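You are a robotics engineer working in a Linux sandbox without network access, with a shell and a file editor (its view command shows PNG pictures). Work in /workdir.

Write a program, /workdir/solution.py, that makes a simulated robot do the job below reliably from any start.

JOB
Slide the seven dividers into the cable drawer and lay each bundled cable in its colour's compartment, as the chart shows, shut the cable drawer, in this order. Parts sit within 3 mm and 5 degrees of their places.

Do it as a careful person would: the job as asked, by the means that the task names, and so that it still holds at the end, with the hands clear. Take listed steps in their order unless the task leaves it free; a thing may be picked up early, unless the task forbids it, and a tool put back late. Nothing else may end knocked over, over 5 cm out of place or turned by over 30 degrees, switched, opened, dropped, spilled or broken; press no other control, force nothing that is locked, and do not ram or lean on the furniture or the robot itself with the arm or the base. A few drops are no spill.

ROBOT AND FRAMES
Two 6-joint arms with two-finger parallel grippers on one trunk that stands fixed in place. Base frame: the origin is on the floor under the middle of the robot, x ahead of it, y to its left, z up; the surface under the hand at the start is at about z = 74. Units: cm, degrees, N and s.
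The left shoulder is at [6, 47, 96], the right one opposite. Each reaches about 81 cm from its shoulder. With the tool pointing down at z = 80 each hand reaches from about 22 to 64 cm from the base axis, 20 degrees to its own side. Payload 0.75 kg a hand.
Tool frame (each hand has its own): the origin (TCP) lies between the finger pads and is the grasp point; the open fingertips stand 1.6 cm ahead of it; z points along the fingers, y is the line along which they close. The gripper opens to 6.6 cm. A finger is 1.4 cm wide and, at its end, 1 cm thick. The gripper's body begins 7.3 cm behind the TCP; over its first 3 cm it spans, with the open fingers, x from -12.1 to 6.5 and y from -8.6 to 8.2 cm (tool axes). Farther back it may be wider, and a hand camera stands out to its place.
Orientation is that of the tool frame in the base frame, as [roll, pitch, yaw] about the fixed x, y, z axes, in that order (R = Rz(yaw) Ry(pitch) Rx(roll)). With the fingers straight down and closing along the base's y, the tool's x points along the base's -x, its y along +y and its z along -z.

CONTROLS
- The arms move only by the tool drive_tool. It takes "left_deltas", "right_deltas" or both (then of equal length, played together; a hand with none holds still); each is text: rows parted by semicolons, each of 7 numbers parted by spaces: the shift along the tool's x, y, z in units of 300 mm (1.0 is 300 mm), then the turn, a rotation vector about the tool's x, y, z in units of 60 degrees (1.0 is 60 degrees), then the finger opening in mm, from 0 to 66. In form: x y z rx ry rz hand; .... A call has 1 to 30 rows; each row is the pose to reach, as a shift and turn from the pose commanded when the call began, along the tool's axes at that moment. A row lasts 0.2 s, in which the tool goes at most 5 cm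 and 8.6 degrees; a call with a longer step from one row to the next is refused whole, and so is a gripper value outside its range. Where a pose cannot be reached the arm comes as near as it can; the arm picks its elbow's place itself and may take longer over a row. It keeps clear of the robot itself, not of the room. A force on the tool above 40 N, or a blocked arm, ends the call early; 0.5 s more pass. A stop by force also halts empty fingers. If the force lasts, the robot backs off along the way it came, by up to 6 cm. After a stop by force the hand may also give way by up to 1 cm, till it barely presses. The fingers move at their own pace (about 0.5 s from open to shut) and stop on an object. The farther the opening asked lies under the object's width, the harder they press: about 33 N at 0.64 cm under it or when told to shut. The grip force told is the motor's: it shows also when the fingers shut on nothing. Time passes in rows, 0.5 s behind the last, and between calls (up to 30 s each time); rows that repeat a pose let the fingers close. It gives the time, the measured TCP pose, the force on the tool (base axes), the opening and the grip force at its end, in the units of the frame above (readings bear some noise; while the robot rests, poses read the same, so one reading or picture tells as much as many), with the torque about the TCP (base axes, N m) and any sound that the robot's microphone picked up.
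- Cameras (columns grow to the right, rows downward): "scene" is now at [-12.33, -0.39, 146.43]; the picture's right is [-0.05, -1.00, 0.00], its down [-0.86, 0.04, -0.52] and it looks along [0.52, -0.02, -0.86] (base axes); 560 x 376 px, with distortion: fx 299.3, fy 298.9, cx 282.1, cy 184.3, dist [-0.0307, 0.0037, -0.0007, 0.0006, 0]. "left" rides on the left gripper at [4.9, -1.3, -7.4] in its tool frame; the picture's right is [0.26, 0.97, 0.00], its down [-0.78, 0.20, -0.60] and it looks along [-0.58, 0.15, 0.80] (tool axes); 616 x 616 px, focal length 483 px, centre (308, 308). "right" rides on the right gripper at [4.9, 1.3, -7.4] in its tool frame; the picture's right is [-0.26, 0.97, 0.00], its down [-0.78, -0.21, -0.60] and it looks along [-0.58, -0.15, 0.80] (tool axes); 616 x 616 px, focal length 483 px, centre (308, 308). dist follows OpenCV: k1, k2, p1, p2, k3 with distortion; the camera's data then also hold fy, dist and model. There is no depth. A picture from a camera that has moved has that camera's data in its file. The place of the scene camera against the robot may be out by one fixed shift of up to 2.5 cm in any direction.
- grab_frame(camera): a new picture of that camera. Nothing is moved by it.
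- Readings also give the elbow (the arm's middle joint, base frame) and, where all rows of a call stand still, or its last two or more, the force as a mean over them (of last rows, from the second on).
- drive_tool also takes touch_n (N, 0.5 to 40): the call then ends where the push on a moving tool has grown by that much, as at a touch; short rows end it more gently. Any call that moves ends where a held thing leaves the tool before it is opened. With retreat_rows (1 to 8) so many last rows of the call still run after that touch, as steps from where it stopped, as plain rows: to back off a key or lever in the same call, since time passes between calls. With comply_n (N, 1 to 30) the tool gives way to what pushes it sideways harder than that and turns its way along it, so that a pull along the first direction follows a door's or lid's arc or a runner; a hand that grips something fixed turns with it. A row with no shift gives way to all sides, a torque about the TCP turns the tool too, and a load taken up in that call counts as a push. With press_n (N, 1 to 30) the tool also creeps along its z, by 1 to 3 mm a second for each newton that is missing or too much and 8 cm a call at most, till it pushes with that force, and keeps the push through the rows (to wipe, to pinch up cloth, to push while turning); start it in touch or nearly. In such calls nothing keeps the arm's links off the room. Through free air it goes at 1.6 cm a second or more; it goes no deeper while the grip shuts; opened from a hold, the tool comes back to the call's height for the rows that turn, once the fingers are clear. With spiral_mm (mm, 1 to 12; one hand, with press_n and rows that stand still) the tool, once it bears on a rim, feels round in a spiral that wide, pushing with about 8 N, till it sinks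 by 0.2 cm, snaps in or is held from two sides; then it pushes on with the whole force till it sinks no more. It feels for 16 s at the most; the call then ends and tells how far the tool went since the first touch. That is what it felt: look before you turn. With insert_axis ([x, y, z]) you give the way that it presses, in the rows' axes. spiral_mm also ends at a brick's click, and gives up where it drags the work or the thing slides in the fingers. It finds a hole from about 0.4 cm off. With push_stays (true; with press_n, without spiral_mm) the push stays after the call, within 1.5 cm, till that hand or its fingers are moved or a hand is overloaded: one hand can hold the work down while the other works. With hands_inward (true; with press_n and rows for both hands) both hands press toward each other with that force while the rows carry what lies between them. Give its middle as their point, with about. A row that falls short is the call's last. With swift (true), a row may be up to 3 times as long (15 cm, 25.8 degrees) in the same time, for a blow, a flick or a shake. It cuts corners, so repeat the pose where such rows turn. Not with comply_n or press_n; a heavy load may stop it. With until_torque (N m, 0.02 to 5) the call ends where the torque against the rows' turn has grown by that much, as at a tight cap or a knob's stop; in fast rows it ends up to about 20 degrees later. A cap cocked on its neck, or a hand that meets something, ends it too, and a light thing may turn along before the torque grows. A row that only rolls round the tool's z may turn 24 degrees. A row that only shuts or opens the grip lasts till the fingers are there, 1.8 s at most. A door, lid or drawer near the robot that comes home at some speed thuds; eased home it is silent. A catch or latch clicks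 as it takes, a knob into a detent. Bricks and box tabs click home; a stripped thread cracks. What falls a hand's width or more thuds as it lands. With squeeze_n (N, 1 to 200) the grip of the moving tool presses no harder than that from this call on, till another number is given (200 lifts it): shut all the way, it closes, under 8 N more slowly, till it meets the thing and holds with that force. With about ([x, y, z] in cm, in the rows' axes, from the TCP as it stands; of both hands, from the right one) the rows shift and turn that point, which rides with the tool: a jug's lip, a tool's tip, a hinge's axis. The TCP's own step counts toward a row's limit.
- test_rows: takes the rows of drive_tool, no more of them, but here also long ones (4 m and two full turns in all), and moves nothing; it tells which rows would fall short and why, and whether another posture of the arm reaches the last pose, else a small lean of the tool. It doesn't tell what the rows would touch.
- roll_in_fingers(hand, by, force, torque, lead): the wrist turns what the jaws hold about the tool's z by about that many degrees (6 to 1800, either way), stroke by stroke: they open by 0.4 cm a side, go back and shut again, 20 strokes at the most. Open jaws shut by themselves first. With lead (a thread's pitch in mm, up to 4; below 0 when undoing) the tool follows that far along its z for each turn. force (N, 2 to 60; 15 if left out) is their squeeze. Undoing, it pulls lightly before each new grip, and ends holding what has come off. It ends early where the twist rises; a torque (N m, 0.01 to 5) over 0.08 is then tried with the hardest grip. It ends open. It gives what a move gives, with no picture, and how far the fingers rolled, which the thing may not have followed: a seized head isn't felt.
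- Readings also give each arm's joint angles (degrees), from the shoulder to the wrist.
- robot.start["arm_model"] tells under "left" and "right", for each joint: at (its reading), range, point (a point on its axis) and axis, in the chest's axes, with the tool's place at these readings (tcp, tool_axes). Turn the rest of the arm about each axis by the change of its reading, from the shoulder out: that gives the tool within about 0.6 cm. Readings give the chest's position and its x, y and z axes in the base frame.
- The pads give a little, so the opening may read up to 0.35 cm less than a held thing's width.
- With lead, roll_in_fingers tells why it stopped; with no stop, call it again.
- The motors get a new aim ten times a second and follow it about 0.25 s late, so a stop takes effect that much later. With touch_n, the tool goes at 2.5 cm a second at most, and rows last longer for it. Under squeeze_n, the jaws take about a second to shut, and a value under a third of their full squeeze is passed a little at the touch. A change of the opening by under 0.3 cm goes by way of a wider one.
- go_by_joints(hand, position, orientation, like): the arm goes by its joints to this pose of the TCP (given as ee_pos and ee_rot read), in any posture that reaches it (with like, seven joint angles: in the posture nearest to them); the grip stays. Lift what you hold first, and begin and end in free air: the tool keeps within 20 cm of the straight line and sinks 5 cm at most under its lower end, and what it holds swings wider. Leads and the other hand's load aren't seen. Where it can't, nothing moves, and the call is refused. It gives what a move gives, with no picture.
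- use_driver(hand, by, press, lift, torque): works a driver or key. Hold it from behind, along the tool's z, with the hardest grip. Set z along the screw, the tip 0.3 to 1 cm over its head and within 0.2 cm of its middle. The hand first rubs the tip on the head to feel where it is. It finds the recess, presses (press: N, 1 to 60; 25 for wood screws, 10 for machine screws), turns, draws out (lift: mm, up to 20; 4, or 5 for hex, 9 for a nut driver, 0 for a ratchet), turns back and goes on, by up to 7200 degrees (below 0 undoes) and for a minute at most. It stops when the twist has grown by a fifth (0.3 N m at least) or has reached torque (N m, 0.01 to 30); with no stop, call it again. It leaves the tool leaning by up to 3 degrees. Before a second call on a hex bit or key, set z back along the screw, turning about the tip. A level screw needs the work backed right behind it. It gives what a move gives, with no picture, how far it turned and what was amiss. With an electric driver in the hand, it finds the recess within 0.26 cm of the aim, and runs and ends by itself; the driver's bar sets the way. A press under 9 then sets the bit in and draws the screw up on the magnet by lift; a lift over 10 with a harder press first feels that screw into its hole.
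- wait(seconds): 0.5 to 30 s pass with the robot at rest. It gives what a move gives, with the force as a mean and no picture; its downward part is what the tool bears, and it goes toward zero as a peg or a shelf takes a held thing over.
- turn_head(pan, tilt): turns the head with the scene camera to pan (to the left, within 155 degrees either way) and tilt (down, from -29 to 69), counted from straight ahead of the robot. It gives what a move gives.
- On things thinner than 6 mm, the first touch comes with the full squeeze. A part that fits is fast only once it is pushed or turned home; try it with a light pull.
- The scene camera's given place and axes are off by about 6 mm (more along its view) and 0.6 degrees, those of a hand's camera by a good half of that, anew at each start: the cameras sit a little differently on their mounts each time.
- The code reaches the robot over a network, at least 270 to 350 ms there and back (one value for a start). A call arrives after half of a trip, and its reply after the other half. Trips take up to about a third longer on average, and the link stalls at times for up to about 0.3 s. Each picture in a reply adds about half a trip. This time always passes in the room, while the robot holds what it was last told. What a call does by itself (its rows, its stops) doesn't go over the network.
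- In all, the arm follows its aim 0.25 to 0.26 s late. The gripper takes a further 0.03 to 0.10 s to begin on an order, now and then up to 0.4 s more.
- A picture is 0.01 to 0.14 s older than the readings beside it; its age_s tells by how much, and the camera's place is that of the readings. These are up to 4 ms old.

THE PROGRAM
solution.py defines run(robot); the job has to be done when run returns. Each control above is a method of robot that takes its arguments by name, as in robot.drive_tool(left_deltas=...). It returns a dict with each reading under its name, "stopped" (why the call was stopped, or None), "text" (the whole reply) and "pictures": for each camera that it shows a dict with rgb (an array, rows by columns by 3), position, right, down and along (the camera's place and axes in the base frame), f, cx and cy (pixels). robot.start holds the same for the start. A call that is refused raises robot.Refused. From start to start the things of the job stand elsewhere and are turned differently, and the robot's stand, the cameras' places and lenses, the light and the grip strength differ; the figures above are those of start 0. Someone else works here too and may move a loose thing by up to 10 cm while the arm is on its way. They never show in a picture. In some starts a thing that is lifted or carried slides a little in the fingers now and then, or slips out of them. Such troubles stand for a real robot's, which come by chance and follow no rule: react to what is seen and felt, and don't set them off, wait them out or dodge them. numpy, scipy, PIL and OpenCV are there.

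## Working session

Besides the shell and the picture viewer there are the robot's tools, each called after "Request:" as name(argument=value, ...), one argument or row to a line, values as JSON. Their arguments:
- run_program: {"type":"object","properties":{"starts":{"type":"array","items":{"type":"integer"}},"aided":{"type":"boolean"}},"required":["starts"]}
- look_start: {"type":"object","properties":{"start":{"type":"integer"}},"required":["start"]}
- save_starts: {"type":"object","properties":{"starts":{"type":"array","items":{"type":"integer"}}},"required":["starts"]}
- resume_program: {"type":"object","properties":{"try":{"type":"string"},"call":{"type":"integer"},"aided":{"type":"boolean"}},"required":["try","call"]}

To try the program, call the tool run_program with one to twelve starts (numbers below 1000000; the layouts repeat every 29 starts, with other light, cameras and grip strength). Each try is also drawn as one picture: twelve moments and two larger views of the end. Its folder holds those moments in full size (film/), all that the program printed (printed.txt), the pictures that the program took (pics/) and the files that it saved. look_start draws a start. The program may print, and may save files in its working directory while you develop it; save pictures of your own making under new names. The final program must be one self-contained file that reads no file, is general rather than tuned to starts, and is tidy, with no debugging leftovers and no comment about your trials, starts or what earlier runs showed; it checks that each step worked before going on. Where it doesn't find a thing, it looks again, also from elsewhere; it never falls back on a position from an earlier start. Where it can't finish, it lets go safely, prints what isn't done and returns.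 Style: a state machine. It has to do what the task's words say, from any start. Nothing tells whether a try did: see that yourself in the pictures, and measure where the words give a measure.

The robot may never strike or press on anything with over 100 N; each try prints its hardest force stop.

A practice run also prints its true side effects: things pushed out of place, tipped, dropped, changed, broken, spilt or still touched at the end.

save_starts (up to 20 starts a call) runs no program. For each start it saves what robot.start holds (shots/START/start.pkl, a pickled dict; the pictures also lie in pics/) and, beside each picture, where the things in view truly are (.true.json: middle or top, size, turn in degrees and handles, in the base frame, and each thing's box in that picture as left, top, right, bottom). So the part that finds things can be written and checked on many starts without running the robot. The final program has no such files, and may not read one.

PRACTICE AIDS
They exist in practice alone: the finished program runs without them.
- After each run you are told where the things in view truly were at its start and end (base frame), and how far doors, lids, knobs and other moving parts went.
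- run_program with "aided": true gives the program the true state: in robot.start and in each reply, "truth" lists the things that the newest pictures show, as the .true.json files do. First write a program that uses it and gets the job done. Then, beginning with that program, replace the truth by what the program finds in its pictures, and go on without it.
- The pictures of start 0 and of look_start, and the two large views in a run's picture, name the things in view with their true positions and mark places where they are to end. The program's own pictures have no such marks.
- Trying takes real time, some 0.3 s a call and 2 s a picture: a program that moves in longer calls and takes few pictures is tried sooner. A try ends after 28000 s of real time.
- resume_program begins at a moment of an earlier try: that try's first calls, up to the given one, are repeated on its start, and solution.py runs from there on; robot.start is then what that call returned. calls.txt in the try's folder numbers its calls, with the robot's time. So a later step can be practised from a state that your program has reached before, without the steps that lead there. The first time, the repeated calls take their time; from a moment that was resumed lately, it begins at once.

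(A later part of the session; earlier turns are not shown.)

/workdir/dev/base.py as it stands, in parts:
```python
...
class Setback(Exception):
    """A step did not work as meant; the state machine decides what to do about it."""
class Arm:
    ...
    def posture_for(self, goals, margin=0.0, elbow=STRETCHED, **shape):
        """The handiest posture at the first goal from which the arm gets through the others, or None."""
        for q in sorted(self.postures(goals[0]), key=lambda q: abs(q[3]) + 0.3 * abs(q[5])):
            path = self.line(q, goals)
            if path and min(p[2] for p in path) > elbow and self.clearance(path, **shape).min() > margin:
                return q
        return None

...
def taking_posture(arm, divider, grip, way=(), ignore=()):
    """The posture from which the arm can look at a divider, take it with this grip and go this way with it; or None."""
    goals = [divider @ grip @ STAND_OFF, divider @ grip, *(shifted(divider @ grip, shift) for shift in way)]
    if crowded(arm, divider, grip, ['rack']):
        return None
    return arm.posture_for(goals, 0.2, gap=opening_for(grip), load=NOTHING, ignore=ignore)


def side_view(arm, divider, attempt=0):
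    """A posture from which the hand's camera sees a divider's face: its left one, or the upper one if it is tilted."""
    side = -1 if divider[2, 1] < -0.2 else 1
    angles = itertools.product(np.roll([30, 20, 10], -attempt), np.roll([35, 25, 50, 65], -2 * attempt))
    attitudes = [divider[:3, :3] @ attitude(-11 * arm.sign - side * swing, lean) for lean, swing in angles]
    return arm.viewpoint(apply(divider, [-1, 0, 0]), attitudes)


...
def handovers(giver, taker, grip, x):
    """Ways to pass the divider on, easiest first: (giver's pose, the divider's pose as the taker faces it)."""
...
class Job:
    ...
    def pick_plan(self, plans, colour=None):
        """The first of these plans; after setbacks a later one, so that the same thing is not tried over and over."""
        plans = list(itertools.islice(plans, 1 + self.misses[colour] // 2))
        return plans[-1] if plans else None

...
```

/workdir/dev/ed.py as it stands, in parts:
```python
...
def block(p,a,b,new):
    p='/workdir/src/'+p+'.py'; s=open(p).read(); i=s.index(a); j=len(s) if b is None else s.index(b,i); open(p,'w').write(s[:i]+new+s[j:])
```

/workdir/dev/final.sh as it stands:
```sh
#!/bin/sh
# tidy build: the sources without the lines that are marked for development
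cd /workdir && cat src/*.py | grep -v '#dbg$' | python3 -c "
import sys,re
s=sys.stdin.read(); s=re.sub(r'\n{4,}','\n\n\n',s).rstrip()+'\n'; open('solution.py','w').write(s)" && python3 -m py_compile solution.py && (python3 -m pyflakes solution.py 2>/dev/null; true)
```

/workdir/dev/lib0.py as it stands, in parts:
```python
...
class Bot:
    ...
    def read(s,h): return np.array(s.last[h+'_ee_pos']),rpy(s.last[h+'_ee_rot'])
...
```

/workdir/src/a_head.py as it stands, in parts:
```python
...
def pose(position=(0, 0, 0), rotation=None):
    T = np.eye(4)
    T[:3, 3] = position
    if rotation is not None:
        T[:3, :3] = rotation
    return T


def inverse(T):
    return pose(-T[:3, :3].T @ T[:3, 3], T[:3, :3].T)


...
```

View /workdir/dev/v.png

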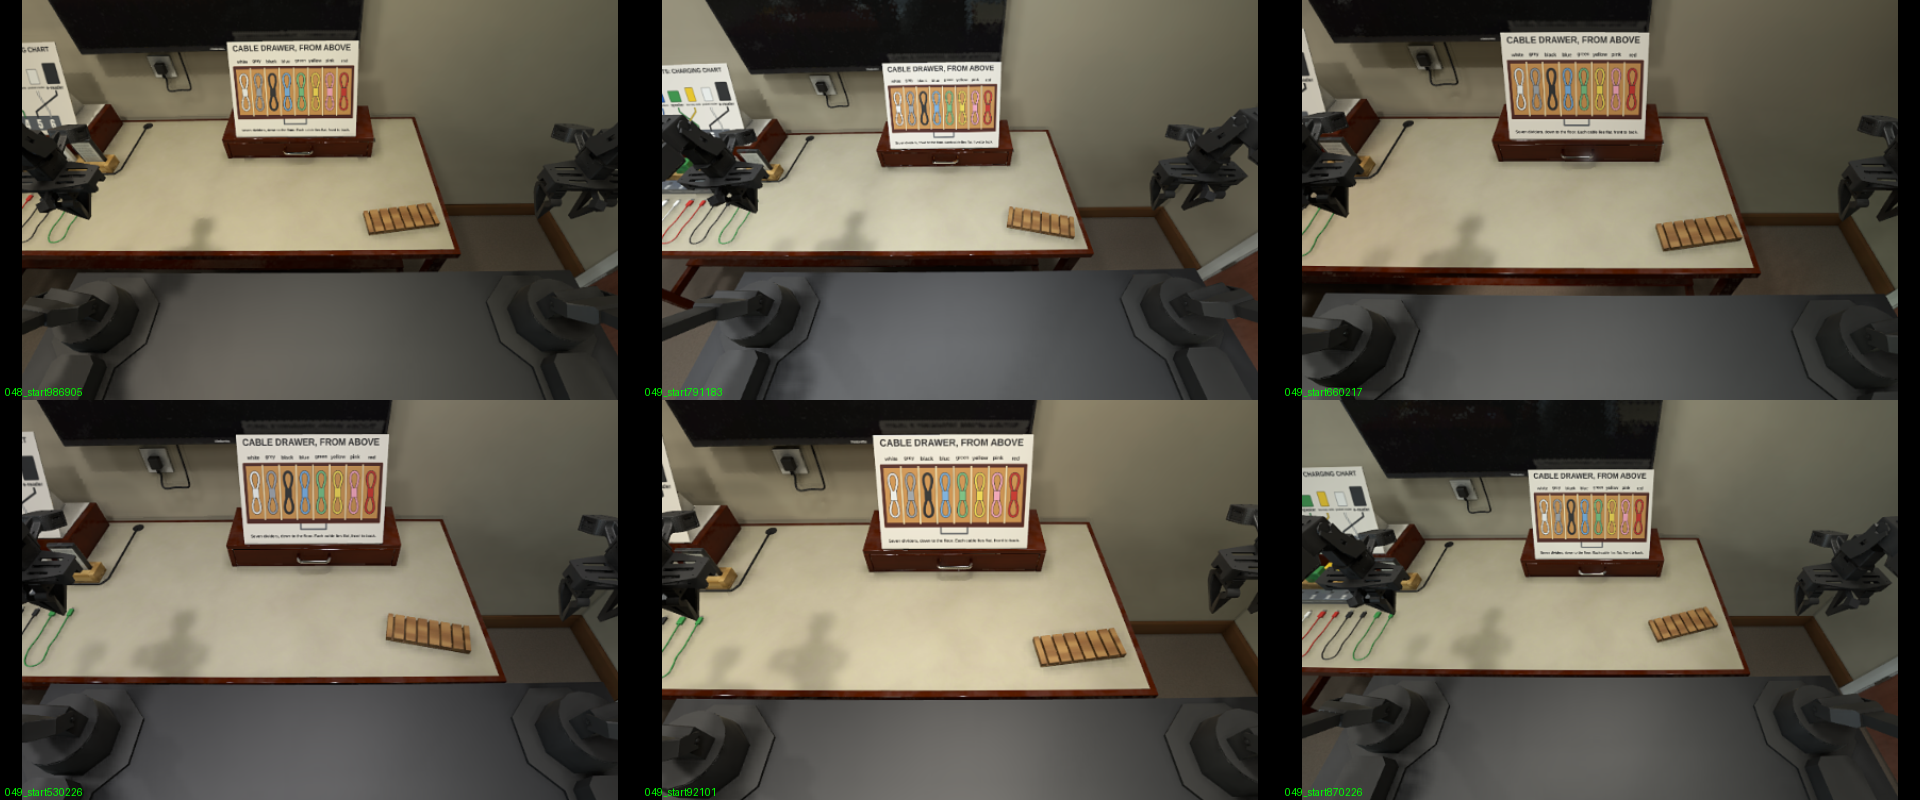

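```bash
cd /workdir && for r in 049_start92101 049_start215825 049_start620609 049_start530226 048_start586957; do echo == $r; grep -B4 -E "^SETBACK (hand_over|take_cable)" runs/$r/log.txt | sed -E 's/ +/ /g' | cut -c1-330; done
```

```text
== 049_start92101
 !! 201 drive_tool None ["left hand out of reach, approached as far as the arm can: row 9 (row 9: the arm would meet the robot's body; short by 1.1 cm and 3.0 degrees)"]
 travel off [-71.21 23.82 133.78 -16.75 -56.27 -95.83] [-70.89 26.04 132.6 -18.25 -57.65 -93.62]
 !! 202 drive_tool None ["left hand out of reach, approached as far as the arm can: row 1 (row 1: the arm would meet the robot's body; short by 1.3 cm and 3.0 degrees)"]
 travel off [-71.19 23.94 133.63 -16.74 -56.24 -95.83] [-70.89 26.04 132.6 -18.25 -57.65 -93.62]
SETBACK hand_over the left arm was held up on its way 202
--
 take 258 [-0.48 0.11 0.24 0. -1.29 1.91] 456 0.96 true None
 route 1.8 1 12 [8.21 1. ]
 take 260 [ 0.06 -0.05 0.12 -0.03 0.17 -0.11] 372 0.94 true None
 !! 261 drive_tool None ["left hand out of reach, approached as far as the arm can: row 1 (row 1: the arm would meet the robot's body; short by 0.9 cm and 1.0 degrees)"]
SETBACK hand_over the left arm was stopped 261
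== 049_start215825
 !! 230 drive_tool None ["left hand out of reach, approached as far as the arm can: row 18 (row 18: the arm can't take that pose from this posture; short by 1.9 cm and 5.0 degrees)"]
 travel off [-41.7 -12.8 140.6 4.8 1.2 -96.2] [ -56.86 -2.64 147.06 18.85 -35.75 -144.13]
 anchored 232 False [ 0.39 -0.02 0.06 1.13 0.6 -0.85]
 take 233 [ 0.14 0.23 0.79 0.54 -1.43 0.52] 459 0.97 true None
SETBACK hand_over the left arm cannot get there 233
== 049_start620609
hand_over 163 331.7
 pass right [33.8 0. 90. ] [-90. -20. -30.] [ 40.94 27.9 123.4 -40.45 -61.91 -87.74]
 held [ 0.05 -0.03 0.19 0.07 1.37 0.3 ] 148 0.95
 take 170 [ 0.28 0.61 -0.72 2.54 -1.74 -1.85] 428 0.9 true None
SETBACK hand_over the left arm cannot get there 170
== 049_start530226
take_cable 301 597.3
 plan black left [ 0. -0.43] [ 0.34 0. -0.94] 4.8 spot None
 sight black 303 [ 0. -0.1 0. ] 0.73 true None
 !! 304 drive_tool None ["left hand out of reach, approached as far as the arm can: row 5 (row 5: the arm can't take that pose from this posture; short by 0.4 cm and 0.0 degrees)"]
SETBACK take_cable the left arm was stopped 304
== 048_start586957
hand_over 261 580.6
 pass right [33.26 0. 86. ] [-90. 20. 0.] [ 44.85 32.01 125.73 -34.4 -63.23 120.28]
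 held [ 0.12 -0.01 0.16 0.37 -0.27 -0.35] 124 0.82
 take 267 [-0.29 -0.16 -2.15 -4.22 4.27 0.89] 453 0.96 true None
SETBACK hand_over the left arm cannot get there 267
```

```bash
cd /workdir && cat > /tmp/e.py <<'E'
import sys; sys.path.insert(0,'dev')
from ed import *
block('j_job','''        for giving, place in handovers(giver''','''        faced = inverse(giver.held)''','''        meetings = ((giving, place, giver.posture_for([giving, giving @ pose([0, 0, -7])], 1.5))
                    for giving, place in handovers(giver, taker, grip, self.open_drawer[0, 3] - 21))
        meeting = self.pick_plan((giving, place, q) for giving, place, q in meetings if q is not None and
                                 taking_posture(taker, place, grip) is not None and side_view(taker, place) is not None)
        if meeting is None:
            raise Setback('the hands cannot meet')
        giving, place, q = meeting
''')
E
python3 /tmp/e.py; cat src/a_head.py src/b_kin.py src/c_shapes.py src/c_z_room.py | grep -v '#dbg$'
```

```text
"""Fit seven dividers into the cable drawer, sort eight cables into it and shut it.

Lengths are in cm and angles in degrees; poses are 4x4 matrices.  A hand's pose is that of the
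point midway between its fingertips, with the tool's axes.
"""
import collections
import copy
import itertools
import math

import cv2
import numpy as np
from scipy.optimize import least_squares, linear_sum_assignment
from scipy.spatial.transform import Rotation


# ------------------------------------------------------------------ geometry

def turn(axis, angle):
    c, s = math.cos(math.radians(angle)), math.sin(math.radians(angle))
    return np.array({'x': [[1, 0, 0], [0, c, -s], [0, s, c]],
                     'y': [[c, 0, s], [0, 1, 0], [-s, 0, c]],
                     'z': [[c, -s, 0], [s, c, 0], [0, 0, 1]]}[axis])


def pose(position=(0, 0, 0), rotation=None):
    T = np.eye(4)
    T[:3, 3] = position
    if rotation is not None:
        T[:3, :3] = rotation
    return T


def inverse(T):
    return pose(-T[:3, :3].T @ T[:3, 3], T[:3, :3].T)


def apply(T, points):
    return np.asarray(points, float) @ T[:3, :3].T + T[:3, 3]


def to_vector(T):
    """Shift and rotation vector of a pose."""
    return np.r_[T[:3, 3], Rotation.from_matrix(T[:3, :3]).as_rotvec(degrees=True)]


def from_vector(v):
    return pose(v[:3], Rotation.from_rotvec(np.array(v[3:]), degrees=True).as_matrix())


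def shifted(T, by):
    return pose(by) @ T


def blend(A, B, part):
    return A @ from_vector(part * to_vector(inverse(A) @ B))


def wrap(angle, period=360.0):
    return (angle + period / 2) % period - period / 2


def heading(v):
    return math.degrees(math.atan2(v[1], v[0]))


def level(T, z):
    """The upright pose at height z that lies under this one."""
    return pose([*T[:2, 3], z], turn('z', heading(T[:3, 0])))


def attitude(yaw=0.0, lean=0.0, roll=0.0):
    """Fingers down, then leant so that they point ahead, rolled to the left, and yawed."""
    return turn('z', yaw) @ turn('x', roll) @ turn('y', 180 - lean)


# ------------------------------------------------------------------ kinematics

UPPER_ARM, FOREARM, WRIST_TO_TCP, TCP_TO_TIP = 30.59, 30.0, 19.97, 1.6
ELBOW_OFFSET = 11.23
SHOULDERS = {'left': np.array([6.0, 47.0, 96.0]), 'right': np.array([6.0, -47.0, 96.0])}
JOINT_SIGNS = {'left': np.array([-1, 1, 1, -1, 1, -1]), 'right': np.ones(6)}
JOINT_LOW = np.array([-172, -100, 14, -172, -102, -172])
JOINT_HIGH = np.array([172, 68.5, 175, 172, 123, 172])


def elbow_and_wrist(side, q):
    waist = turn('z', q[0])
    elbow = SHOULDERS[side] + UPPER_ARM * waist @ turn('y', q[1] + ELBOW_OFFSET)[:, 2]
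    return elbow, elbow + FOREARM * waist @ turn('y', q[1] + q[2])[:, 2]


def forward(side, q):
    """The fingertips' pose at these joint angles."""
    R = turn('z', q[0]) @ turn('y', q[1] + q[2]) @ turn('z', q[3]) @ turn('y', q[4]) @ turn('z', q[5])
    return pose(elbow_and_wrist(side, q)[1] + (WRIST_TO_TCP + TCP_TO_TIP) * R[:, 2], R)


def postures(side, T):
    """The joint angles that give this pose, one set for each way of bending the wrist; none if it is too far."""
    w = T[:3, 3] - (WRIST_TO_TCP + TCP_TO_TIP) * T[:3, 2] - SHOULDERS[side]
    d = np.linalg.norm(w)
    if not 5 < d < UPPER_ARM + FOREARM:
        return []
    slope = np.degrees(np.arccos(w[2] / d))
    upper = slope - np.degrees(np.arccos((UPPER_ARM ** 2 + d * d - FOREARM ** 2) / (2 * UPPER_ARM * d)))
    fore = slope + np.degrees(np.arccos((FOREARM ** 2 + d * d - UPPER_ARM ** 2) / (2 * FOREARM * d)))
    M = (turn('z', heading(w)) @ turn('y', fore)).T @ T[:3, :3]
    arm = [heading(w), upper - ELBOW_OFFSET, fore - upper + ELBOW_OFFSET]
    roll, spin = heading(M[:, 2]), heading([-M[2, 0], M[2, 1]])
    bend = np.degrees(np.arccos(np.clip(M[2, 2], -1, 1)))
    return [np.array(arm + [roll, bend, spin]), np.array(arm + [wrap(roll + 180), -bend, wrap(spin + 180)])]


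def in_range(q):
    return (q > JOINT_LOW).all() and (q < JOINT_HIGH).all()


def nearest_posture(side, T, like):
    return min(postures(side, T), key=lambda q: np.abs(q - like).sum(), default=None)


# ------------------------------------------------------------------ shapes of the things

COLOURS = ('white', 'grey', 'black', 'blue', 'green', 'yellow', 'pink', 'red')
TABLE_Z = 74.0

# The drawer's frame: origin in the middle of its floor, x towards its back.
FLOOR_Z = 75.8
PITCH = 6.0
HALF_INSIDE, BLOCK_X, BLOCK_TOP, WALL_TOP, GROOVE = 7.53, 7.0, 3.6, 4.0, 0.46
PANEL_X, PANEL_Y, PANEL_FOOT, PANEL_TOP = -9.09, 24.96, -0.78, 5.42
SIDE_IN, SIDE_OUT, BACK_OUT = 23.81, 24.78, 8.27
CABINET_X, CABINET_Y, CABINET_OPENING, CABINET_TOP = 7.95, 26.75, 5.8, 7.35
LABEL_WIDTH, LABEL_HEIGHT, LABEL_X, LABEL_Z = 3.63, 1.83, 6.95, 2.235

# A divider's frame: origin in its middle, x along it, z up.
DIVIDER = np.array([14.9, 0.4, 4.0])
DIVIDER_BOX = np.array([-DIVIDER / 2, DIVIDER / 2])


def compartment_y(index):
    return (3.5 - index) * PITCH


def groove_y(index):
    return (3 - index) * PITCH


def box(x0, x1, y0, y1, z0, z1):
    return np.sort([[x0, y0, z0], [x1, y1, z1]], axis=0)


def divider_solids(grooves):
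    return [box(-HALF_INSIDE, HALF_INSIDE, groove_y(k) - 0.25, groove_y(k) + 0.25, 0, DIVIDER[2]) for k in grooves]


def label_corners(index):
    corners = np.array([[0, 1, 1], [0, -1, 1], [0, -1, -1], [0, 1, -1]]) * [0, LABEL_WIDTH / 2, LABEL_HEIGHT / 2]
    return corners + [LABEL_X, compartment_y(index), LABEL_Z]


LABEL_RIMS = np.array([(c[k - 1], c[k]) for c in map(label_corners, range(len(COLOURS))) for k in range(4)])
GROOVE_RIMS = np.array([[[BLOCK_X, groove_y(k) + side * GROOVE / 2, z] for z in (0.2, BLOCK_TOP - 0.2)]
                        for k in range(7) for side in (-1, 1)])


def drawer_shape():
    """The drawer's clearly visible edges and the solid boxes that may hide them."""
    edges, solids = list(LABEL_RIMS), []
    for index in range(len(COLOURS)):
        low, high = compartment_y(index) + np.array([-1, 1]) * (PITCH - GROOVE) / 2
        edges.append(([BLOCK_X, low, 0], [BLOCK_X, high, 0]))
        solids.append(box(BLOCK_X, HALF_INSIDE, low, high, 0, BLOCK_TOP))
    for s in (-1, 1):
        edges += [([-HALF_INSIDE, s * y, WALL_TOP], [BLOCK_X, s * y, WALL_TOP]) for y in (SIDE_IN, SIDE_OUT)]
        edges.append(([-BLOCK_X, s * SIDE_IN, 0], [BLOCK_X, s * SIDE_IN, 0]))
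        edges.append(([PANEL_X, s * PANEL_Y, PANEL_TOP], [-HALF_INSIDE, s * PANEL_Y, PANEL_TOP]))
        solids.append(box(-HALF_INSIDE, BACK_OUT, s * SIDE_IN, s * SIDE_OUT, -0.5, WALL_TOP))
    for x, z in ((BACK_OUT, WALL_TOP), (-HALF_INSIDE, PANEL_TOP), (PANEL_X, PANEL_FOOT)):
        edges.append(([x, -SIDE_IN, z], [x, SIDE_IN, z]))
    solids.append(FRONT_PANEL)
    solids.append(box(-HALF_INSIDE, BACK_OUT, -SIDE_IN, SIDE_IN, -0.5, 0))
    return np.array(edges, float), solids


FRONT_PANEL = box(PANEL_X, -HALF_INSIDE, -PANEL_Y, PANEL_Y, PANEL_FOOT, PANEL_TOP)
HANDLE = box(-13.1, PANEL_X, -6.5, 6.5, 3.0, 4.2)
CABINET = box(CABINET_X, CABINET_X + 20, -CABINET_Y, CABINET_Y, -2, CABINET_TOP)
CABINET_ROOF = box(CABINET_X, CABINET_X + 20, -CABINET_Y, CABINET_Y, CABINET_OPENING, CABINET_TOP)
CHART = box(CABINET_X + 1, CABINET_X + 20, -23, 23, 0, 42)
DRAWER_EDGES, DRAWER_SOLIDS = drawer_shape()
TRAVEL = 17.0


# The hand's frame: origin between the fingertips.  The finger on the +y side, at no opening:
FINGER = np.array([[0.52, 0, 0], [-0.52, 0, 0], [0.52, 0.25, 0], [-0.52, 0.25, 0], [1.7, 2.75, -6],
                   [1.9, 0.65, -6], [-2.7, 0.6, -6], [-2.7, 1.6, -6], [2.4, 2.9, -7.2], [2.4, 0.7, -7.2]])
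FINGER_BASE = np.array([[x, y, -6.1] for x in (-1.5, 0.2, 1.9) for y in (3.4, 4.2)])
FINGER_OUTLINE = np.array([[[0.515, 0, 0], [-0.515, 0, 0]], [[0.515, 0, 0], [0.909, 0.914, -2]],
                           [[-0.515, 0, 0], [-1.229, 0.198, -2]]])


def finger_points(points, side, gap):
    return (np.asarray(points, float) + [0, gap / 2, 0]) * [1, side, 1]


# ------------------------------------------------------------------ keeping clear

HAND_BODY = [box(-3.5, 3.5, -8.6, 8.6, -13, -8.9), box(3, 6.5, -3.5, 3.5, -13, -8.9),
             box(-12.1, -3, -3.5, 3.5, -16, -9.5), box(-3.5, 3.5, -3.5, 3.5, -24, -13)]
LINK_RADIUS = 4.0
TABLE = box(-100, 200, -200, 200, 0, TABLE_Z)
STAND = [box(-40, 17.9, -70, 70, 0, 83)] + [box(-2, 13, y - 7, y + 7, 0, z + 2) for _, y, z in SHOULDERS.values()]


def box_points(solid, spacing):
    """Points along the edges of a box."""
    axes = [np.linspace(low, high, 2 + int((high - low) / spacing)) for low, high in solid.T]
    points = np.stack(np.meshgrid(*axes), -1).reshape(-1, 3)
    return points[((points == solid[0]) | (points == solid[1])).sum(1) >= 2]


def hand_points(gap):
    ridges = np.array([[FINGER[a], FINGER[b]] for a, b in ((0, 5), (1, 6), (2, 4), (3, 7))])
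    finger = np.concatenate([ridges[:, 0] + part * (ridges[:, 1] - ridges[:, 0]) for part in np.arange(0, 1.5, 0.125)])
    return np.concatenate([finger_points(np.r_[finger, FINGER_BASE], side, gap) for side in (-1, 1)] + [BODY_POINTS])


def hand_solids(gap):
    return HAND_BODY + [box(-0.5 - 0.37 * back, 0.5 + 0.24 * back, side * gap / 2, side * (gap / 2 + 0.25 + 0.42 * back),
                            -back, 1.5 - back) for side in (-1, 1) for back in np.arange(1.5, 9.1, 1.5)]


BODY_POINTS = np.concatenate([box_points(solid, 2.5) for solid in HAND_BODY])


def distance_to(solid, points):
    """The least distance from the points (last but one axis) to a box given as (frame, half size); negative inside it."""
    beyond = np.abs(apply(solid[0], points)) - solid[1]
    return (np.sqrt(np.square(np.maximum(beyond, 0)).sum(-1)) + np.minimum(beyond.max(-1), 0)).min(-1)


class Room:
    """What the arms keep clear of: named groups of boxes."""

    def __init__(self):
        self.groups = {}

    def put(self, name, T, boxes):
        self.groups[name] = [(inverse(T @ pose(solid.mean(0))), (solid[1] - solid[0]) / 2) for solid in boxes]

    def remove(self, name):
        self.groups.pop(name, None)

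    def near(self, points, reach, ignore):
        """The boxes that may lie within this reach of the points."""
        low, high = points.reshape(-1, 3).min(0), points.reshape(-1, 3).max(0)
        return [(frame, half) for name, group in self.groups.items() if name not in ignore for frame, half in group
                if (np.abs(apply(frame, (low + high) / 2)) - half - np.abs(frame[:3, :3]) @ (high - low) / 2).max() < reach]

    def clearance(self, points, ignore=()):
        """The least distance from the points (last but one axis) to anything; negative inside it."""
        distances = [distance_to(solid, points) for solid in self.near(points, 8, ignore)]
        return np.min([np.full(points.shape[:-2], 20.0), *distances], axis=0)

    def way_out(self, outline, ignore):
        """The shifts that lift a thing clear, if need be from under the drawer's handle or front; or None."""
        needs = [(solid, min(0.6, distance_to(solid, outline) - 0.35)) for solid in self.near(outline, 14, ignore)]
        for back, low, drift in itertools.product(range(0, 13, 2), (1.4, 0.2), (1, 0)):
            way = np.array([[0, 0, 0], [0, 0, low], [-back, 0, low], [-back - drift, 0, 4.6], [-back - drift, 0, 8]])
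            swept = outline + np.linspace(way[:-1], way[1:], 8).reshape(-1, 1, 3)
            if all(distance_to(solid, swept).min() > needed for solid, needed in needs):
                return way[1:-1]
        return None
```

```bash
cd /workdir && (sed -n 75,200p src/d_vision.py; cat src/e_drawer.py; sed -n 60,95p src/g_arm.py; sed -n 140,300p src/h_dividers.py; sed -n 1,60p src/i_cables.py) | grep -v '#dbg$'
```

```text
    """Which points show from the eye, past these groups of boxes: (pose, boxes)."""
    shown = np.ones(len(points), bool)
    for T, solids in ((T, np.array(solids)) for T, solids in hiding if len(solids)):
        start = apply(inverse(T), eye)
        rays = (apply(inverse(T), points) - start)[:, None] + 1e-9
        a, b = (solids[:, 0] + 0.02 - start) / rays, (solids[:, 1] - 0.02 - start) / rays
        enter, leave = np.minimum(a, b).max(2), np.maximum(a, b).min(2)
        shown &= ~((enter < leave) & (enter < 1) & (leave > 0)).any(1)
    return shown


def edge_strength(picture, pixels, along, radius):
    """Colour contrast across each point's edge, at offsets of up to `radius` pixels."""
    normals = along[:, ::-1] * [1, -1]
    offsets = np.arange(-radius - 1, radius + 1.01, 0.25)
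    line = pixels[:, None] + offsets[:, None] * normals[:, None]
    values = sum(sample(picture.rgb, line + k * along[:, None]) for k in (-3, -1.5, 0, 1.5, 3)) / 5
    values /= values.mean(1, keepdims=True) + 15
    return np.linalg.norm(values[:, 4:] - values[:, :-4], axis=2), offsets[2:-2], normals


def find_edges(picture, pixels, along, radius):
    """The strongest edge near each point: its pixel, the normal, and whether there is one."""
    strength, offsets, normals = edge_strength(picture, pixels, along, radius)
    peaks = np.zeros_like(strength)
    inner = strength[:, 2:-2]
    peaks[:, 2:-2] = inner * (inner >= strength[:, 1:-3]) * (inner >= strength[:, 3:-1])
    best = np.clip((peaks / (1 + (offsets / radius) ** 2)).argmax(1), 2, len(offsets) - 3)
    before, at, after = (strength[np.arange(len(best)), best + k] for k in (-2, 0, 2))
    shift = offsets[best] + np.clip(0.25 * (before - after) / (before - 2 * at + after - 1e-6), -0.3, 0.3)
    return pixels + shift[:, None] * normals, normals, peaks[np.arange(len(best)), best] > 0.035


def adjust(picture, T, points, pixels, normals, prior, weight, noise):
    """Move T (thing to camera) so that the points fall on the pixels, as measured along the normals."""
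    for _ in range(5):
        seen = apply(T, points)
        errors = ((picture.pixels(seen) - pixels) * normals).sum(1)
        slope = np.c_[normals, -(normals * seen[:, :2]).sum(1) / seen[:, 2]] * picture.f / seen[:, 2:] @ T[:3, :3]
        J = np.c_[slope, np.radians(np.cross(points, slope))]
        trust = J.T / (noise ** 2 + errors ** 2)
        information = trust @ J + weight
        T = T @ from_vector(-np.linalg.solve(information, trust @ errors + weight @ to_vector(inverse(prior) @ T)))
    return T, errors, information


class Fit:
    """A thing's pose in the camera's frame, refined until its edges lie on those of the picture.

    `hiding` lists groups of boxes, with their poses in the thing's frame, that may hide some of the edges."""

    def __init__(self, picture, T, edges, hiding, spread, radii, prior=None, spacing=0.4):
        prior = T if prior is None else prior
        weight = np.diag(1 / np.square(spread)) if np.ndim(spread) == 1 else np.linalg.inv(spread)
        points, directions = edge_points(edges, spacing)
        self.T, self.count, self.share, self.covariance = T, 0, 0.0, np.linalg.inv(weight)
        for radius in radii:
            pixels = picture.pixels(apply(self.T, points))
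            use = picture.shows(pixels) & (apply(self.T, points)[:, 2] > 2)
            use[use] = unhidden(inverse(self.T)[:3, 3], points[use], hiding)
            if use.sum() < 8:
                return
            along = picture.pixels(apply(self.T, points[use] + 0.01 * directions[use])) - pixels[use]
            along /= np.linalg.norm(along, axis=1, keepdims=True) + 1e-12
            found, normals, ok = find_edges(picture, pixels[use], along, radius)
            self.T, errors, information = adjust(picture, self.T, points[use][ok], found[ok], normals[ok],
                                                 prior, weight, max(0.5, radius / 4))
            self.count = int((np.abs(errors) < 0.8).sum())
            self.share, self.covariance = self.count / use.sum(), np.linalg.inv(information)


def fit_mount(pictures, mount, gap):
    """The camera's pose on the hand, corrected by where the open fingers stand dark in all the pictures."""
    shadow = copy.copy(pictures[0])
    shadow.rgb = np.minimum(np.max([p.rgb.max(2) for p in pictures], axis=0), 130)[..., None].repeat(3, 2)
    shadow.free = np.ones_like(shadow.free)
    edges = np.concatenate([finger_points(FINGER_OUTLINE, side, gap) for side in (-1, 1)])
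    fit = Fit(shadow, inverse(mount), edges, [], [0.5, 0.5, 0.3, 0.3, 0.3, 0.3], (45, 20, 8, 3, 2), spacing=0.08)
    return inverse(fit.T) if fit.share > 0.5 else None


# ------------------------------------------------------------------ seeing the drawer

LABEL_COLOURS = np.array([[1, 1, 1], [.65, .66, .7], [.17, .17, .18], [.45, .68, .98], [.4, .75, .5],
                          [.95, .85, .35], [.95, .62, .78], [.78, .15, .15]])


def find_labels(picture):
    """The white-rimmed labels that show whole: (corners, colour's name)."""
    pale = (picture.rgb[..., 2] > 0.55 * picture.rgb[..., 0] + 2) & (picture.rgb.max(2) > 60)
    outlines, _ = cv2.findContours(pale.astype(np.uint8), cv2.RETR_LIST, cv2.CHAIN_APPROX_NONE)
    labels = []
    for outline in outlines:
        area = -cv2.contourArea(outline, True)
        if not 200 < area < 14000:
            continue
        hull = cv2.convexHull(outline)
        quad = cv2.approxPolyDP(hull, 0.035 * cv2.arcLength(hull, True), True)
        if len(quad) != 4 or abs(cv2.contourArea(quad) / area - 1) > 0.15:
            continue
        quad = quad[:, 0].astype(float)
        middle = quad.mean(0)
        if quad.min() < 2 or quad.max() > len(picture.rgb) - 3:
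            continue
        inside = np.median(sample(picture.rgb, middle + 0.4 * (quad - middle)), axis=0)
        rim = np.median(sample(picture.rgb, middle + 0.9 * ((quad + np.roll(quad, 1, 0)) / 2 - middle)), axis=0)
        misfit = np.linalg.norm(LABEL_COLOURS - inside / (rim + 1), axis=1)
        if misfit.min() < 0.3:
            labels.append((quad, COLOURS[misfit.argmin()]))
    return labels


def pose_from_labels(picture, guess, order):
    """The drawer's pose in the camera's frame from its labels' corners, starting from a rough guess."""
    matches = []
    for quad, colour in find_labels(picture):
        corners = label_corners(order.index(colour))
        expected = picture.pixels(apply(guess, corners))
        quad = min((np.roll(q, k, 0) for q in (quad, quad[::-1]) for k in range(4)),
                   key=lambda q: np.abs(q - q.mean(0) - expected + expected.mean(0)).sum())
        size = np.linalg.norm(np.ptp(expected, axis=0))
        if np.abs(quad - quad.mean(0) - expected + expected.mean(0)).max() < 0.2 * size:
            matches.append((corners, quad, (quad - expected).mean(0), size))
    groups = [[m for m in matches if np.linalg.norm(m[2] - seed[2]) < 0.6 * seed[3]] for seed in matches]
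    group = max(groups, key=len, default=[])
    if not group:
        return None
    points, pixels = (np.repeat(np.concatenate([m[k] for m in group]), 2, axis=0) for k in (0, 1))
    normals, T = np.tile(np.eye(2), (len(points) // 2, 1)), guess
    for noise in (40, 6, 2):
        T = adjust(picture, T, points, pixels, normals, guess, np.diag([0.01] * 3 + [0.1] * 3), noise)[0]
    return T


def fit_drawer(picture, guess, order):
    """Fit of the open drawer in a hand's picture, from a rough guess; or None."""
    edges, hiding, spread = DRAWER_EDGES, [(np.eye(4), DRAWER_SOLIDS + [CABINET_ROOF])], [5, 5, 5, 4, 4, 4]
    start = pose_from_labels(picture, guess, order)
    if start is None:
        return None
    labels = Fit(picture, start, LABEL_RIMS, hiding, spread, (6, 3, 2), guess)
    row = pose([LABEL_X, 0, LABEL_Z])
    tilts = [labels.T @ row @ pose(rotation=turn('y', tilt)) @ inverse(row) for tilt in (0, -2, 2, -4, 4)]
    fit = max((Fit(picture, T, edges, hiding, spread, (5, 3, 2), guess) for T in tilts), key=lambda f: f.count)
    return fit if labels.share > 0.55 and labels.count >= 30 and fit.share > 0.45 else None


def track_drawer(picture, drawer, filled, slide=0.4):
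    """The drawer's pose, if the picture shows it close to this one or slid by up to so much; else None."""
    edges, eye = np.concatenate([DRAWER_EDGES, GROOVE_RIMS]), apply(inverse(drawer), picture.camera[:3, 3])
    for y in map(groove_y, filled):
        far_side = y + np.sign(y - eye[1]) * (DIVIDER[1] / 2 - 0.02)
        edges = np.concatenate([edges, [[[x, far_side, DIVIDER[2] - 0.03] for x in (-BLOCK_X, BLOCK_X)]]])
    guess = inverse(picture.camera) @ drawer
    poses = guess @ pose_grid(span(slide, 0.1), span(0.3, 0.1), span(0.2, 0.2), [0], [0], [0])
    seeds, hiding = [guess, *poses[np.argsort(-outline_scores(picture, poses, edges))[:4]]], DRAWER_SOLIDS + divider_solids(filled)
    fit = max((Fit(picture, seed, edges, [(np.eye(4), hiding), (inverse(seed) @ guess, [CABINET_ROOF])],
                   [slide, 0.1, 0.1, 0.15, 0.15, 0.15], (6, 3, 2), guess) for seed in seeds), key=lambda f: f.count)
    off = apply(inverse(guess) @ fit.T, eye * [0, 1, 0]) - eye * [0, 1, 0]
    return picture.camera @ fit.T if fit.count > 50 and fit.share > 0.62 and (np.abs(off) < [slide + 0.2, 0.6, 0.6]).all() else None


        return picture

    def calibrate(self, sightings):
        """Fit the joints' zero errors and the shoulder's place to (joint angles, true camera pose) pairs.

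        Returns the distance that is left for each pair."""
        def errors(x):
            self.offsets, self.shift = x[:6], x[6:]
            return np.array([to_vector(inverse(self.pose_at(q)) @ camera @ inverse(self.mount)) for q, camera in sightings])

        def misfit(x):
            return np.r_[(errors(x) / np.repeat([0.15, 0.3], 3)).ravel(), x / [1.2, 0.7, 0.7, 4, 4, 4, 2, 2, 1]]

        return np.linalg.norm(errors(least_squares(misfit, np.zeros(9), loss='soft_l1').x)[:, :3], axis=1)

    # Planning

    def next_posture(self, T, q, leeway):
        """The posture next to q for this pose; given leeway, or with the wrist nearly straight, one that comes close."""
        exact = min(self.postures(T), key=lambda other: np.abs(other - q).sum(), default=None)
        if exact is not None and np.abs(exact - q).max() < 15:
            return exact
        if abs(q[4]) > 25 and not leeway:
            return None

        def misfit(other):
            return np.r_[to_vector(inverse(T) @ self.pose_at(other)) * np.repeat([10, 1], 3), 0.1 * (other - q)]

        near = least_squares(misfit, np.clip(q, JOINT_LOW, JOINT_HIGH), bounds=(JOINT_LOW, JOINT_HIGH), xtol=1e-4).x
        return near if np.abs(misfit(near)[:6]).max() < 3 + leeway else None

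    def line(self, start, goals, step=2.0, leeway=0):
        """Postures along straight lines through the goals, or None if the arm cannot follow them."""
        path, T = [start], self.pose_at(start)
        for goal in goals:
            v = to_vector(inverse(T) @ goal)
    held = (straddle if by_edges else pinch)(arm, divider, grip)
    if by_edges and 0.5 < arm.gap < 1:
        held = keep_higher(arm, held)
    if not (0.1 < arm.gap < 0.5 or (by_edges and 1.5 < arm.gap < DIVIDER[2] + 0.4 and not crowded(arm, divider, grip))):
        raise Setback('the fingers missed the divider')
    arm.hold(held, DIVIDER_BOX)


def see_held_divider(arm, picture, hiding=()):
    """Note where the divider now sits in the hand, as the picture shows it.  Returns whether it shows."""
    hand = inverse(arm.held)
    picture.mask_fingers(arm.mount, arm.gap, (-arm.sign,) if arm.gap < 1 else (-1, 1))
    for T, solids in hiding:
        picture.mask(T, solids)
    searches = [(HELD_SEARCH, hand, 1.5, 0.6), (SLIPPED_SEARCH, hand, 1.5, 0.72)]
    if arm.gap > 1:
        searches.insert(0, (ROLLED_SEARCH, pose([hand[0, 3], 0, 0], turn('x', heading(hand[1:3, 1]))), 6, 0.6))
    for search, about, roll, least in searches:
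        divider, fit = fit_divider(picture, arm.pose @ arm.held, search, [1, 0.05, 1, roll, 3, 0.4], about)
        if fit.count > 60 and fit.share > least:
            arm.hold(inverse(arm.pose) @ divider, DIVIDER_BOX)
            return True
    return False


def handovers(giver, taker, grip, x):
    """Ways to pass the divider on, easiest first: (giver's pose, the divider's pose as the taker faces it)."""
    options = []
    for giving in (flip @ inverse(giver.held) for flip in FLIPS):
        between = Room()
        between.put('hand', giving, hand_solids(giver.gap + 1.5))
        room = between.clearance(apply(grip, hand_points(opening_for(grip))))
        for ahead, z, swing, roll, pitch in itertools.product((0, 4), (86, 90, 94), *[(0, 30, 60, 90)] * 2, (0, 20, -20)):
            place = pose([x + ahead, 0, z], turn('z', -taker.sign * swing) @ turn('y', pitch) @ turn('x', -taker.sign * roll))
            if room > 0.5:
                cost = giver.strain(place @ giving) + taker.strain(place @ grip) + (z + ahead / 2) / 8 + 1 / room
                options.append((cost, place @ giving, place))
    return [option[1:] for option in sorted(options, key=lambda option: option[0]) if option[0] < np.inf]


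class Insertion:
    """Steers a held divider into its groove by sight: over the front panel, into line, and down."""

    def __init__(self, arm, drawer, groove, filled):
        self.arm, self.drawer, self.groove, self.filled = arm, drawer, groove, filled
        self.sidesteps, self.aside = itertools.cycle((0.12, -0.12, 0.0)), 0.0
        self.clear, self.pull = 0.15, 0.25

    def goal(self, x, z, y=0.0):
        return self.drawer @ shifted(in_groove(self.groove, x, z), [0, self.aside + y, 0]) @ inverse(self.arm.held)

    def sight(self, drawer_too):
        """Look afresh.  Returns the divider's near and far foot, measured from the middle of the groove."""
        arm, picture = self.arm, self.arm.look()
        drawer = track_drawer(picture, self.drawer, self.filled) if drawer_too else None
        self.drawer = self.drawer if drawer is None else drawer
        if not see_held_divider(arm, picture, [(self.drawer, [FRONT_PANEL])]):
            raise Setback('the divider cannot be made out in the fingers')
        feet = apply(inverse(self.drawer) @ arm.pose @ arm.held, DIVIDER_FEET) - [0, groove_y(self.groove), 0]
        return feet

    def run(self):
        state = self.above_panel
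        for _ in range(30):
            state = state(self.sight(state in (self.above_panel, self.behind_panel)))
            if state is None:
                return
        raise Setback('the divider does not enter its groove')

    def correct(self, feet, top, bottom):
        """The joints overshoot when they reverse, so a correction goes on downward if there is room."""
        height = feet[:, 2].mean() - 0.15
        height = min(height, top) if height > bottom else top + 0.4 * (height < bottom - 0.3)
        self.arm.move(self.goal(self.clear, height), step=0.5, touching=feet[:, 2].min() < WALL_TOP + 0.1)

    def above_panel(self, feet):
        ahead = feet[0, 0] + DIVIDER[0] / 2 - self.clear
        if -0.15 < ahead < 0.4 and np.abs(feet[:, 1]).max() < 0.4 and feet[0, 2] < 7.2:
            self.correct(feet, 4.9, 4.3)
            return self.behind_panel
        self.correct(feet, 6.5, 5.75)
        return self.above_panel

    def behind_panel(self, feet):
        """Once in line, go down with the near end drawn against the panel, which drags it towards the shoulder."""
        if feet[0, 2] > PANEL_TOP - 0.1 and feet[0, 2] > feet[1, 2] + 0.45:
            self.clear = min(self.clear + 0.15, 0.5)
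            self.correct(feet, 6.5, 5.75)
            return self.above_panel
        if np.abs(feet[:, 1] - self.aside).max() < 0.16 and feet[:, 2].max() < PANEL_TOP - 0.15:
            self.arm.move(*(self.goal(-self.pull, z, -0.05 * self.arm.sign) for z in (4.2, 2.4)), step=0.25, touching=True)
            return self.entering
        self.correct(feet, 4.9, 4.3)
        return self.behind_panel

    def entering(self, feet):
        """Go a little deeper if it is not plain whether the higher end is in."""
        if not 3.25 <= feet[:, 2].max() < 3.55:
            return self.entered(feet)
        self.arm.move(self.goal(-self.pull, 1.7), step=0.25, touching=True)
        return self.entered

    def entered(self, feet):
        """Go on down if both ends are in; else back off, to try again away from where the higher end is caught."""
        if feet[:, 2].max() < 3.25:
            self.arm.move(self.goal(-0.2, deepest(self.groove, self.arm.held) - 0.15, -self.aside), step=0.4, touching=True)
            return None
        caught = feet[feet[:, 2].argmax()]
        self.aside = np.clip(self.aside - 0.7 * caught[1], -0.25, 0.25) if abs(caught[1]) > 0.15 else next(self.sidesteps)
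        self.pull = min(self.pull + 0.12 * (caught[0] > HALF_INSIDE), 0.6)
        self.arm.rise(5.0 - feet[:, 2].mean())
        return self.behind_panel


def seat_of(picture, drawer, groove, filled):
    """How high the near and the far foot of the divider in this groove stand; None if none shows there."""
    seat = pose([0, groove_y(groove), DIVIDER[2] / 2])
    hiding = [(drawer, DRAWER_SOLIDS + divider_solids(set(filled) - {groove}))]
    search = pose_grid([0], span(0.1, 0.1), np.arange(-0.2, 2.5, 0.1), [0], span(4, 0.8), [0])
    divider, fit = fit_divider(picture, drawer @ seat, search, [0.1, 0.05, 2, 0.5, 4, 0.2], hiding=hiding)
    feet = apply(inverse(drawer) @ divider, DIVIDER_FEET)
    return feet[:, 2] if fit.count > 80 and fit.share > 0.5 else None


# ------------------------------------------------------------------ handling cables

CABLE_Z = TABLE_Z + CABLE[2] / 2
CABLE_BOX = np.array([-CABLE / 2, CABLE / 2])
CABLE_STAND_OFF = pose([0, 0, -5])
CABLE_WAIST, LETTING_GO = 2.0, 0.7
DRAWER_DROPS, TABLE_DROPS = np.arange(0.4, 3.1, 0.2), (0.2, 0.8)

# The room that a pick asks for: (the fingers' openings, margin, things that do not count).
ROOMY, CLOSE = ((4.8, 3.7), 0.8, ()), ((3.7, 3.1), 0.4, ())
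WITHOUT_DRAWER, BRUSHING = ((4.8, 3.7), 0.8, ('drawer', 'dividers')), ((2.8,), 0.1, ('rack', *COLOURS))


def cable_grip(arm, lean, roll):
    """A hand's pose on a cable's waist.  The fingertips reach below its widest part."""
    return pose([0, 0, -0.5 + lean / 300], attitude(0, lean, -arm.sign * roll))


def picking(arm, cable, grip, name, room):
    """How the arm can pick up a cable with this grip: (posture, the cable's pose as faced, opening, way out); or None."""
    openings, margin, ignore = room[0], room[1], (name, 'table', *room[2])
    way = arm.room.way_out(apply(cable, box_points(CABLE_BOX, 1.0)), ignore)
    for opening, faced in itertools.product(() if way is None else openings, (cable, cable @ END_FOR_END)):
        hand = faced @ grip
        goals = [hand @ CABLE_STAND_OFF, hand, *(shifted(hand, shift) for shift in way)]
        q = arm.posture_for(goals, margin, gap=opening, load=NOTHING, ignore=ignore)
        if q is not None:
            return q, faced, opening, way
    return None


def laying(arm, place, held, drops, width=CABLE_WAIST, stretches=(0, 1)):
    """How the arm can best lay a held cable in this place: (posture, the cable's pose when let go, cost); or None.

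    A plan leaves the last of the arm's stretch for the grip that the hand truly gets."""
    askew = (place @ inverse(held))[:3, 2] @ place[:3, 1]
    options = itertools.product(drops, (0, 0.7, 1.4), stretches)
    for cost, (drop, nearer, stretch) in sorted((np.dot(option, [1, 0.7, 1]), option) for option in options):
        let_go = place @ pose([-nearer, 2 * askew, drop])
        goals = [shifted(let_go, [0, 0, rise]) @ inverse(held) for rise in (5.5 - drop, 0)]
        q = arm.posture_for(goals, 0.0, STRETCHED + 5 - 5 * stretch, gap=width + LETTING_GO,
                            load=apply(held, box_points(CABLE_BOX, 2.5)))
        if q is not None:
            return q, let_go, cost
    return None


def laying_grips(arms, place):
    """The (arm, grip) pairs that lay a cable here most gently: with the least roll, from the least height."""
    options = []
    for roll in (0, 6, 12):
        for arm, lean in itertools.product(arms, (20, 26, 32, 38, 44, 50)):
            grip = cable_grip(arm, lean, roll)
            if laying(arm, place, inverse(grip), DRAWER_DROPS[-2:-1]):
                options.append((laying(arm, place, inverse(grip), DRAWER_DROPS)[2] + roll / 8, arm, grip))
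        least = min((option[0] for option in options), default=np.inf)
        if least < 2:
            break
    return [option[1:] for option in sorted(options, key=lambda option: option[0]) if option[0] < max(least + 0.5, 1.5)]
```

```bash
cd /workdir && sh dev/final.sh && python3 - <<'E'
import ast,re,collections,builtins
s=open('solution.py').read(); t=ast.parse(s)
loads=collections.Counter(n.id for n in ast.walk(t) if isinstance(n,ast.Name) and isinstance(n.ctx,ast.Load))
attrs=collections.Counter(n.attr for n in ast.walk(t) if isinstance(n,ast.Attribute) and isinstance(n.ctx,ast.Load))
top=set()
for n in t.body:
    if isinstance(n,(ast.FunctionDef,ast.ClassDef)): top.add(n.name)
    elif isinstance(n,ast.Assign): top|={x.id for x in ast.walk(n) if isinstance(x,ast.Name) and isinstance(x.ctx,ast.Store)}
    elif isinstance(n,(ast.Import,ast.ImportFrom)): top|={a.asname or a.name for a in n.names}
print('unused top',[n for n in top if not loads[n]])
print('unused methods',[f.name for c in t.body if isinstance(c,ast.ClassDef) for f in c.body if isinstance(f,ast.FunctionDef) and not attrs[f.name] and f.name!='__init__'])
print('unread attrs',{n.attr for n in ast.walk(t) if isinstance(n,ast.Attribute) and isinstance(n.ctx,ast.Store) and not attrs[n.attr]})
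for f in [f for n in t.body for f in ([n] if isinstance(n,ast.FunctionDef) else [x for x in getattr(n,'body',[]) if isinstance(x,ast.FunctionDef)])]:
    st={x.id for x in ast.walk(f) if isinstance(x,ast.Name) and isinstance(x.ctx,ast.Store)}|{a.arg for x in ast.walk(f) if isinstance(x,ast.arguments) for a in x.args+([x.vararg] if x.vararg else [])+([x.kwarg] if x.kwarg else [])}|{x.name for x in ast.walk(f) if isinstance(x,(ast.FunctionDef,ast.ExceptHandler)) and x is not f and x.name}
    ld={x.id for x in ast.walk(f) if isinstance(x,ast.Name) and isinstance(x.ctx,ast.Load)}
    if st-ld-{'_','self'}: print('unused local',f.name,st-ld-{'_','self'})
    if ld-st-top-set(dir(builtins)): print('UNDEFINED',f.name,ld-st-top-set(dir(builtins)))
L=s.split('\n'); print(len(L),'lines; long:',collections.Counter(len(l)//10*10 for l in L if len(l)>120))
print([l for l in L if re.search(r'dbg|log\(\'|dump|truth|open\(\'|pickle|print',l)])
print([l.strip() for l in L if l.strip().startswith('#') and '-----' not in l])
E
grep -n "options" solution.py | grep -E "def |\*\*options" ; grep -n "fingers=\|\.look(" solution.py | head -20
```

```text
unused top ['run', '_']
unused methods []
unread attrs set()
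UNDEFINED move {'touching', 'step'}
2394 lines; long: Counter({120: 37, 130: 9})
["                print(f'{state.__name__}: {trouble}')", "        print('Not done: ' + ', '.join(undone) if undone else 'Done.')"]
["# The drawer's frame: origin in the middle of its floor, x towards its back.", "# A divider's frame: origin in its middle, x along it, z up.", "# The hand's frame: origin between the fingertips.  The finger on the +y side, at no opening:", '# Log brightness, red over green and blue over green, each against the table top.', '# Planning', '# Moving', "# The room that a pick asks for: (the fingers' openings, margin, things that do not count).", '# Views of the drawer for calibrating the left arm: (point looked at, yaws, leans, distance).', '# What is known of the room', '# Finding things', '# Dividers', '# Cables', '# The drawer', '# Trouble']
1187:    def drive(self, aims, opening=None, **options):
1195:            reply = self.robot.drive_tool(**{f'{self.side}_deltas': text}, **options)
1218:    def follow(self, path, opening=None, touching=False, **options):
1225:        finished = self.drive(aims + aims[-1:], opening, **options)
1232:    def move(self, *goals, step=2.0, touching=False, **options):
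1237:        if not self.follow(path, touching=touching, **options) and not touching:
1290:    def grip(self, opening, **options):
1291:        self.drive([self.aim] * 3, opening, **options)
1029:    def look(self, fingers=(-1, 1)):
1404:    divider, fit = fit_divider(arm.look(), guess, search, spread)
1501:        arm, picture = self.arm, self.arm.look()
1640:    picture = arm.look()
1867:                pictures.append(arm.look())
1967:        plan = self.pick_plan(self.divider_plans([self.sight_rack(arm.look())], [arm], ['stray']))
1995:            pictures.append(arm.look())
2050:        self.tries += 1 if see_held_divider(arm, arm.look()) else 2
2073:        see_held_divider(giver, giver.look())
2093:        if self.sight_open_drawer(self.arm.look()) is None and self.misses[self.colour] % 2 == 0:
2112:        return arm.look()
2238:            picture, believed = arm.look(), self.drawer
```

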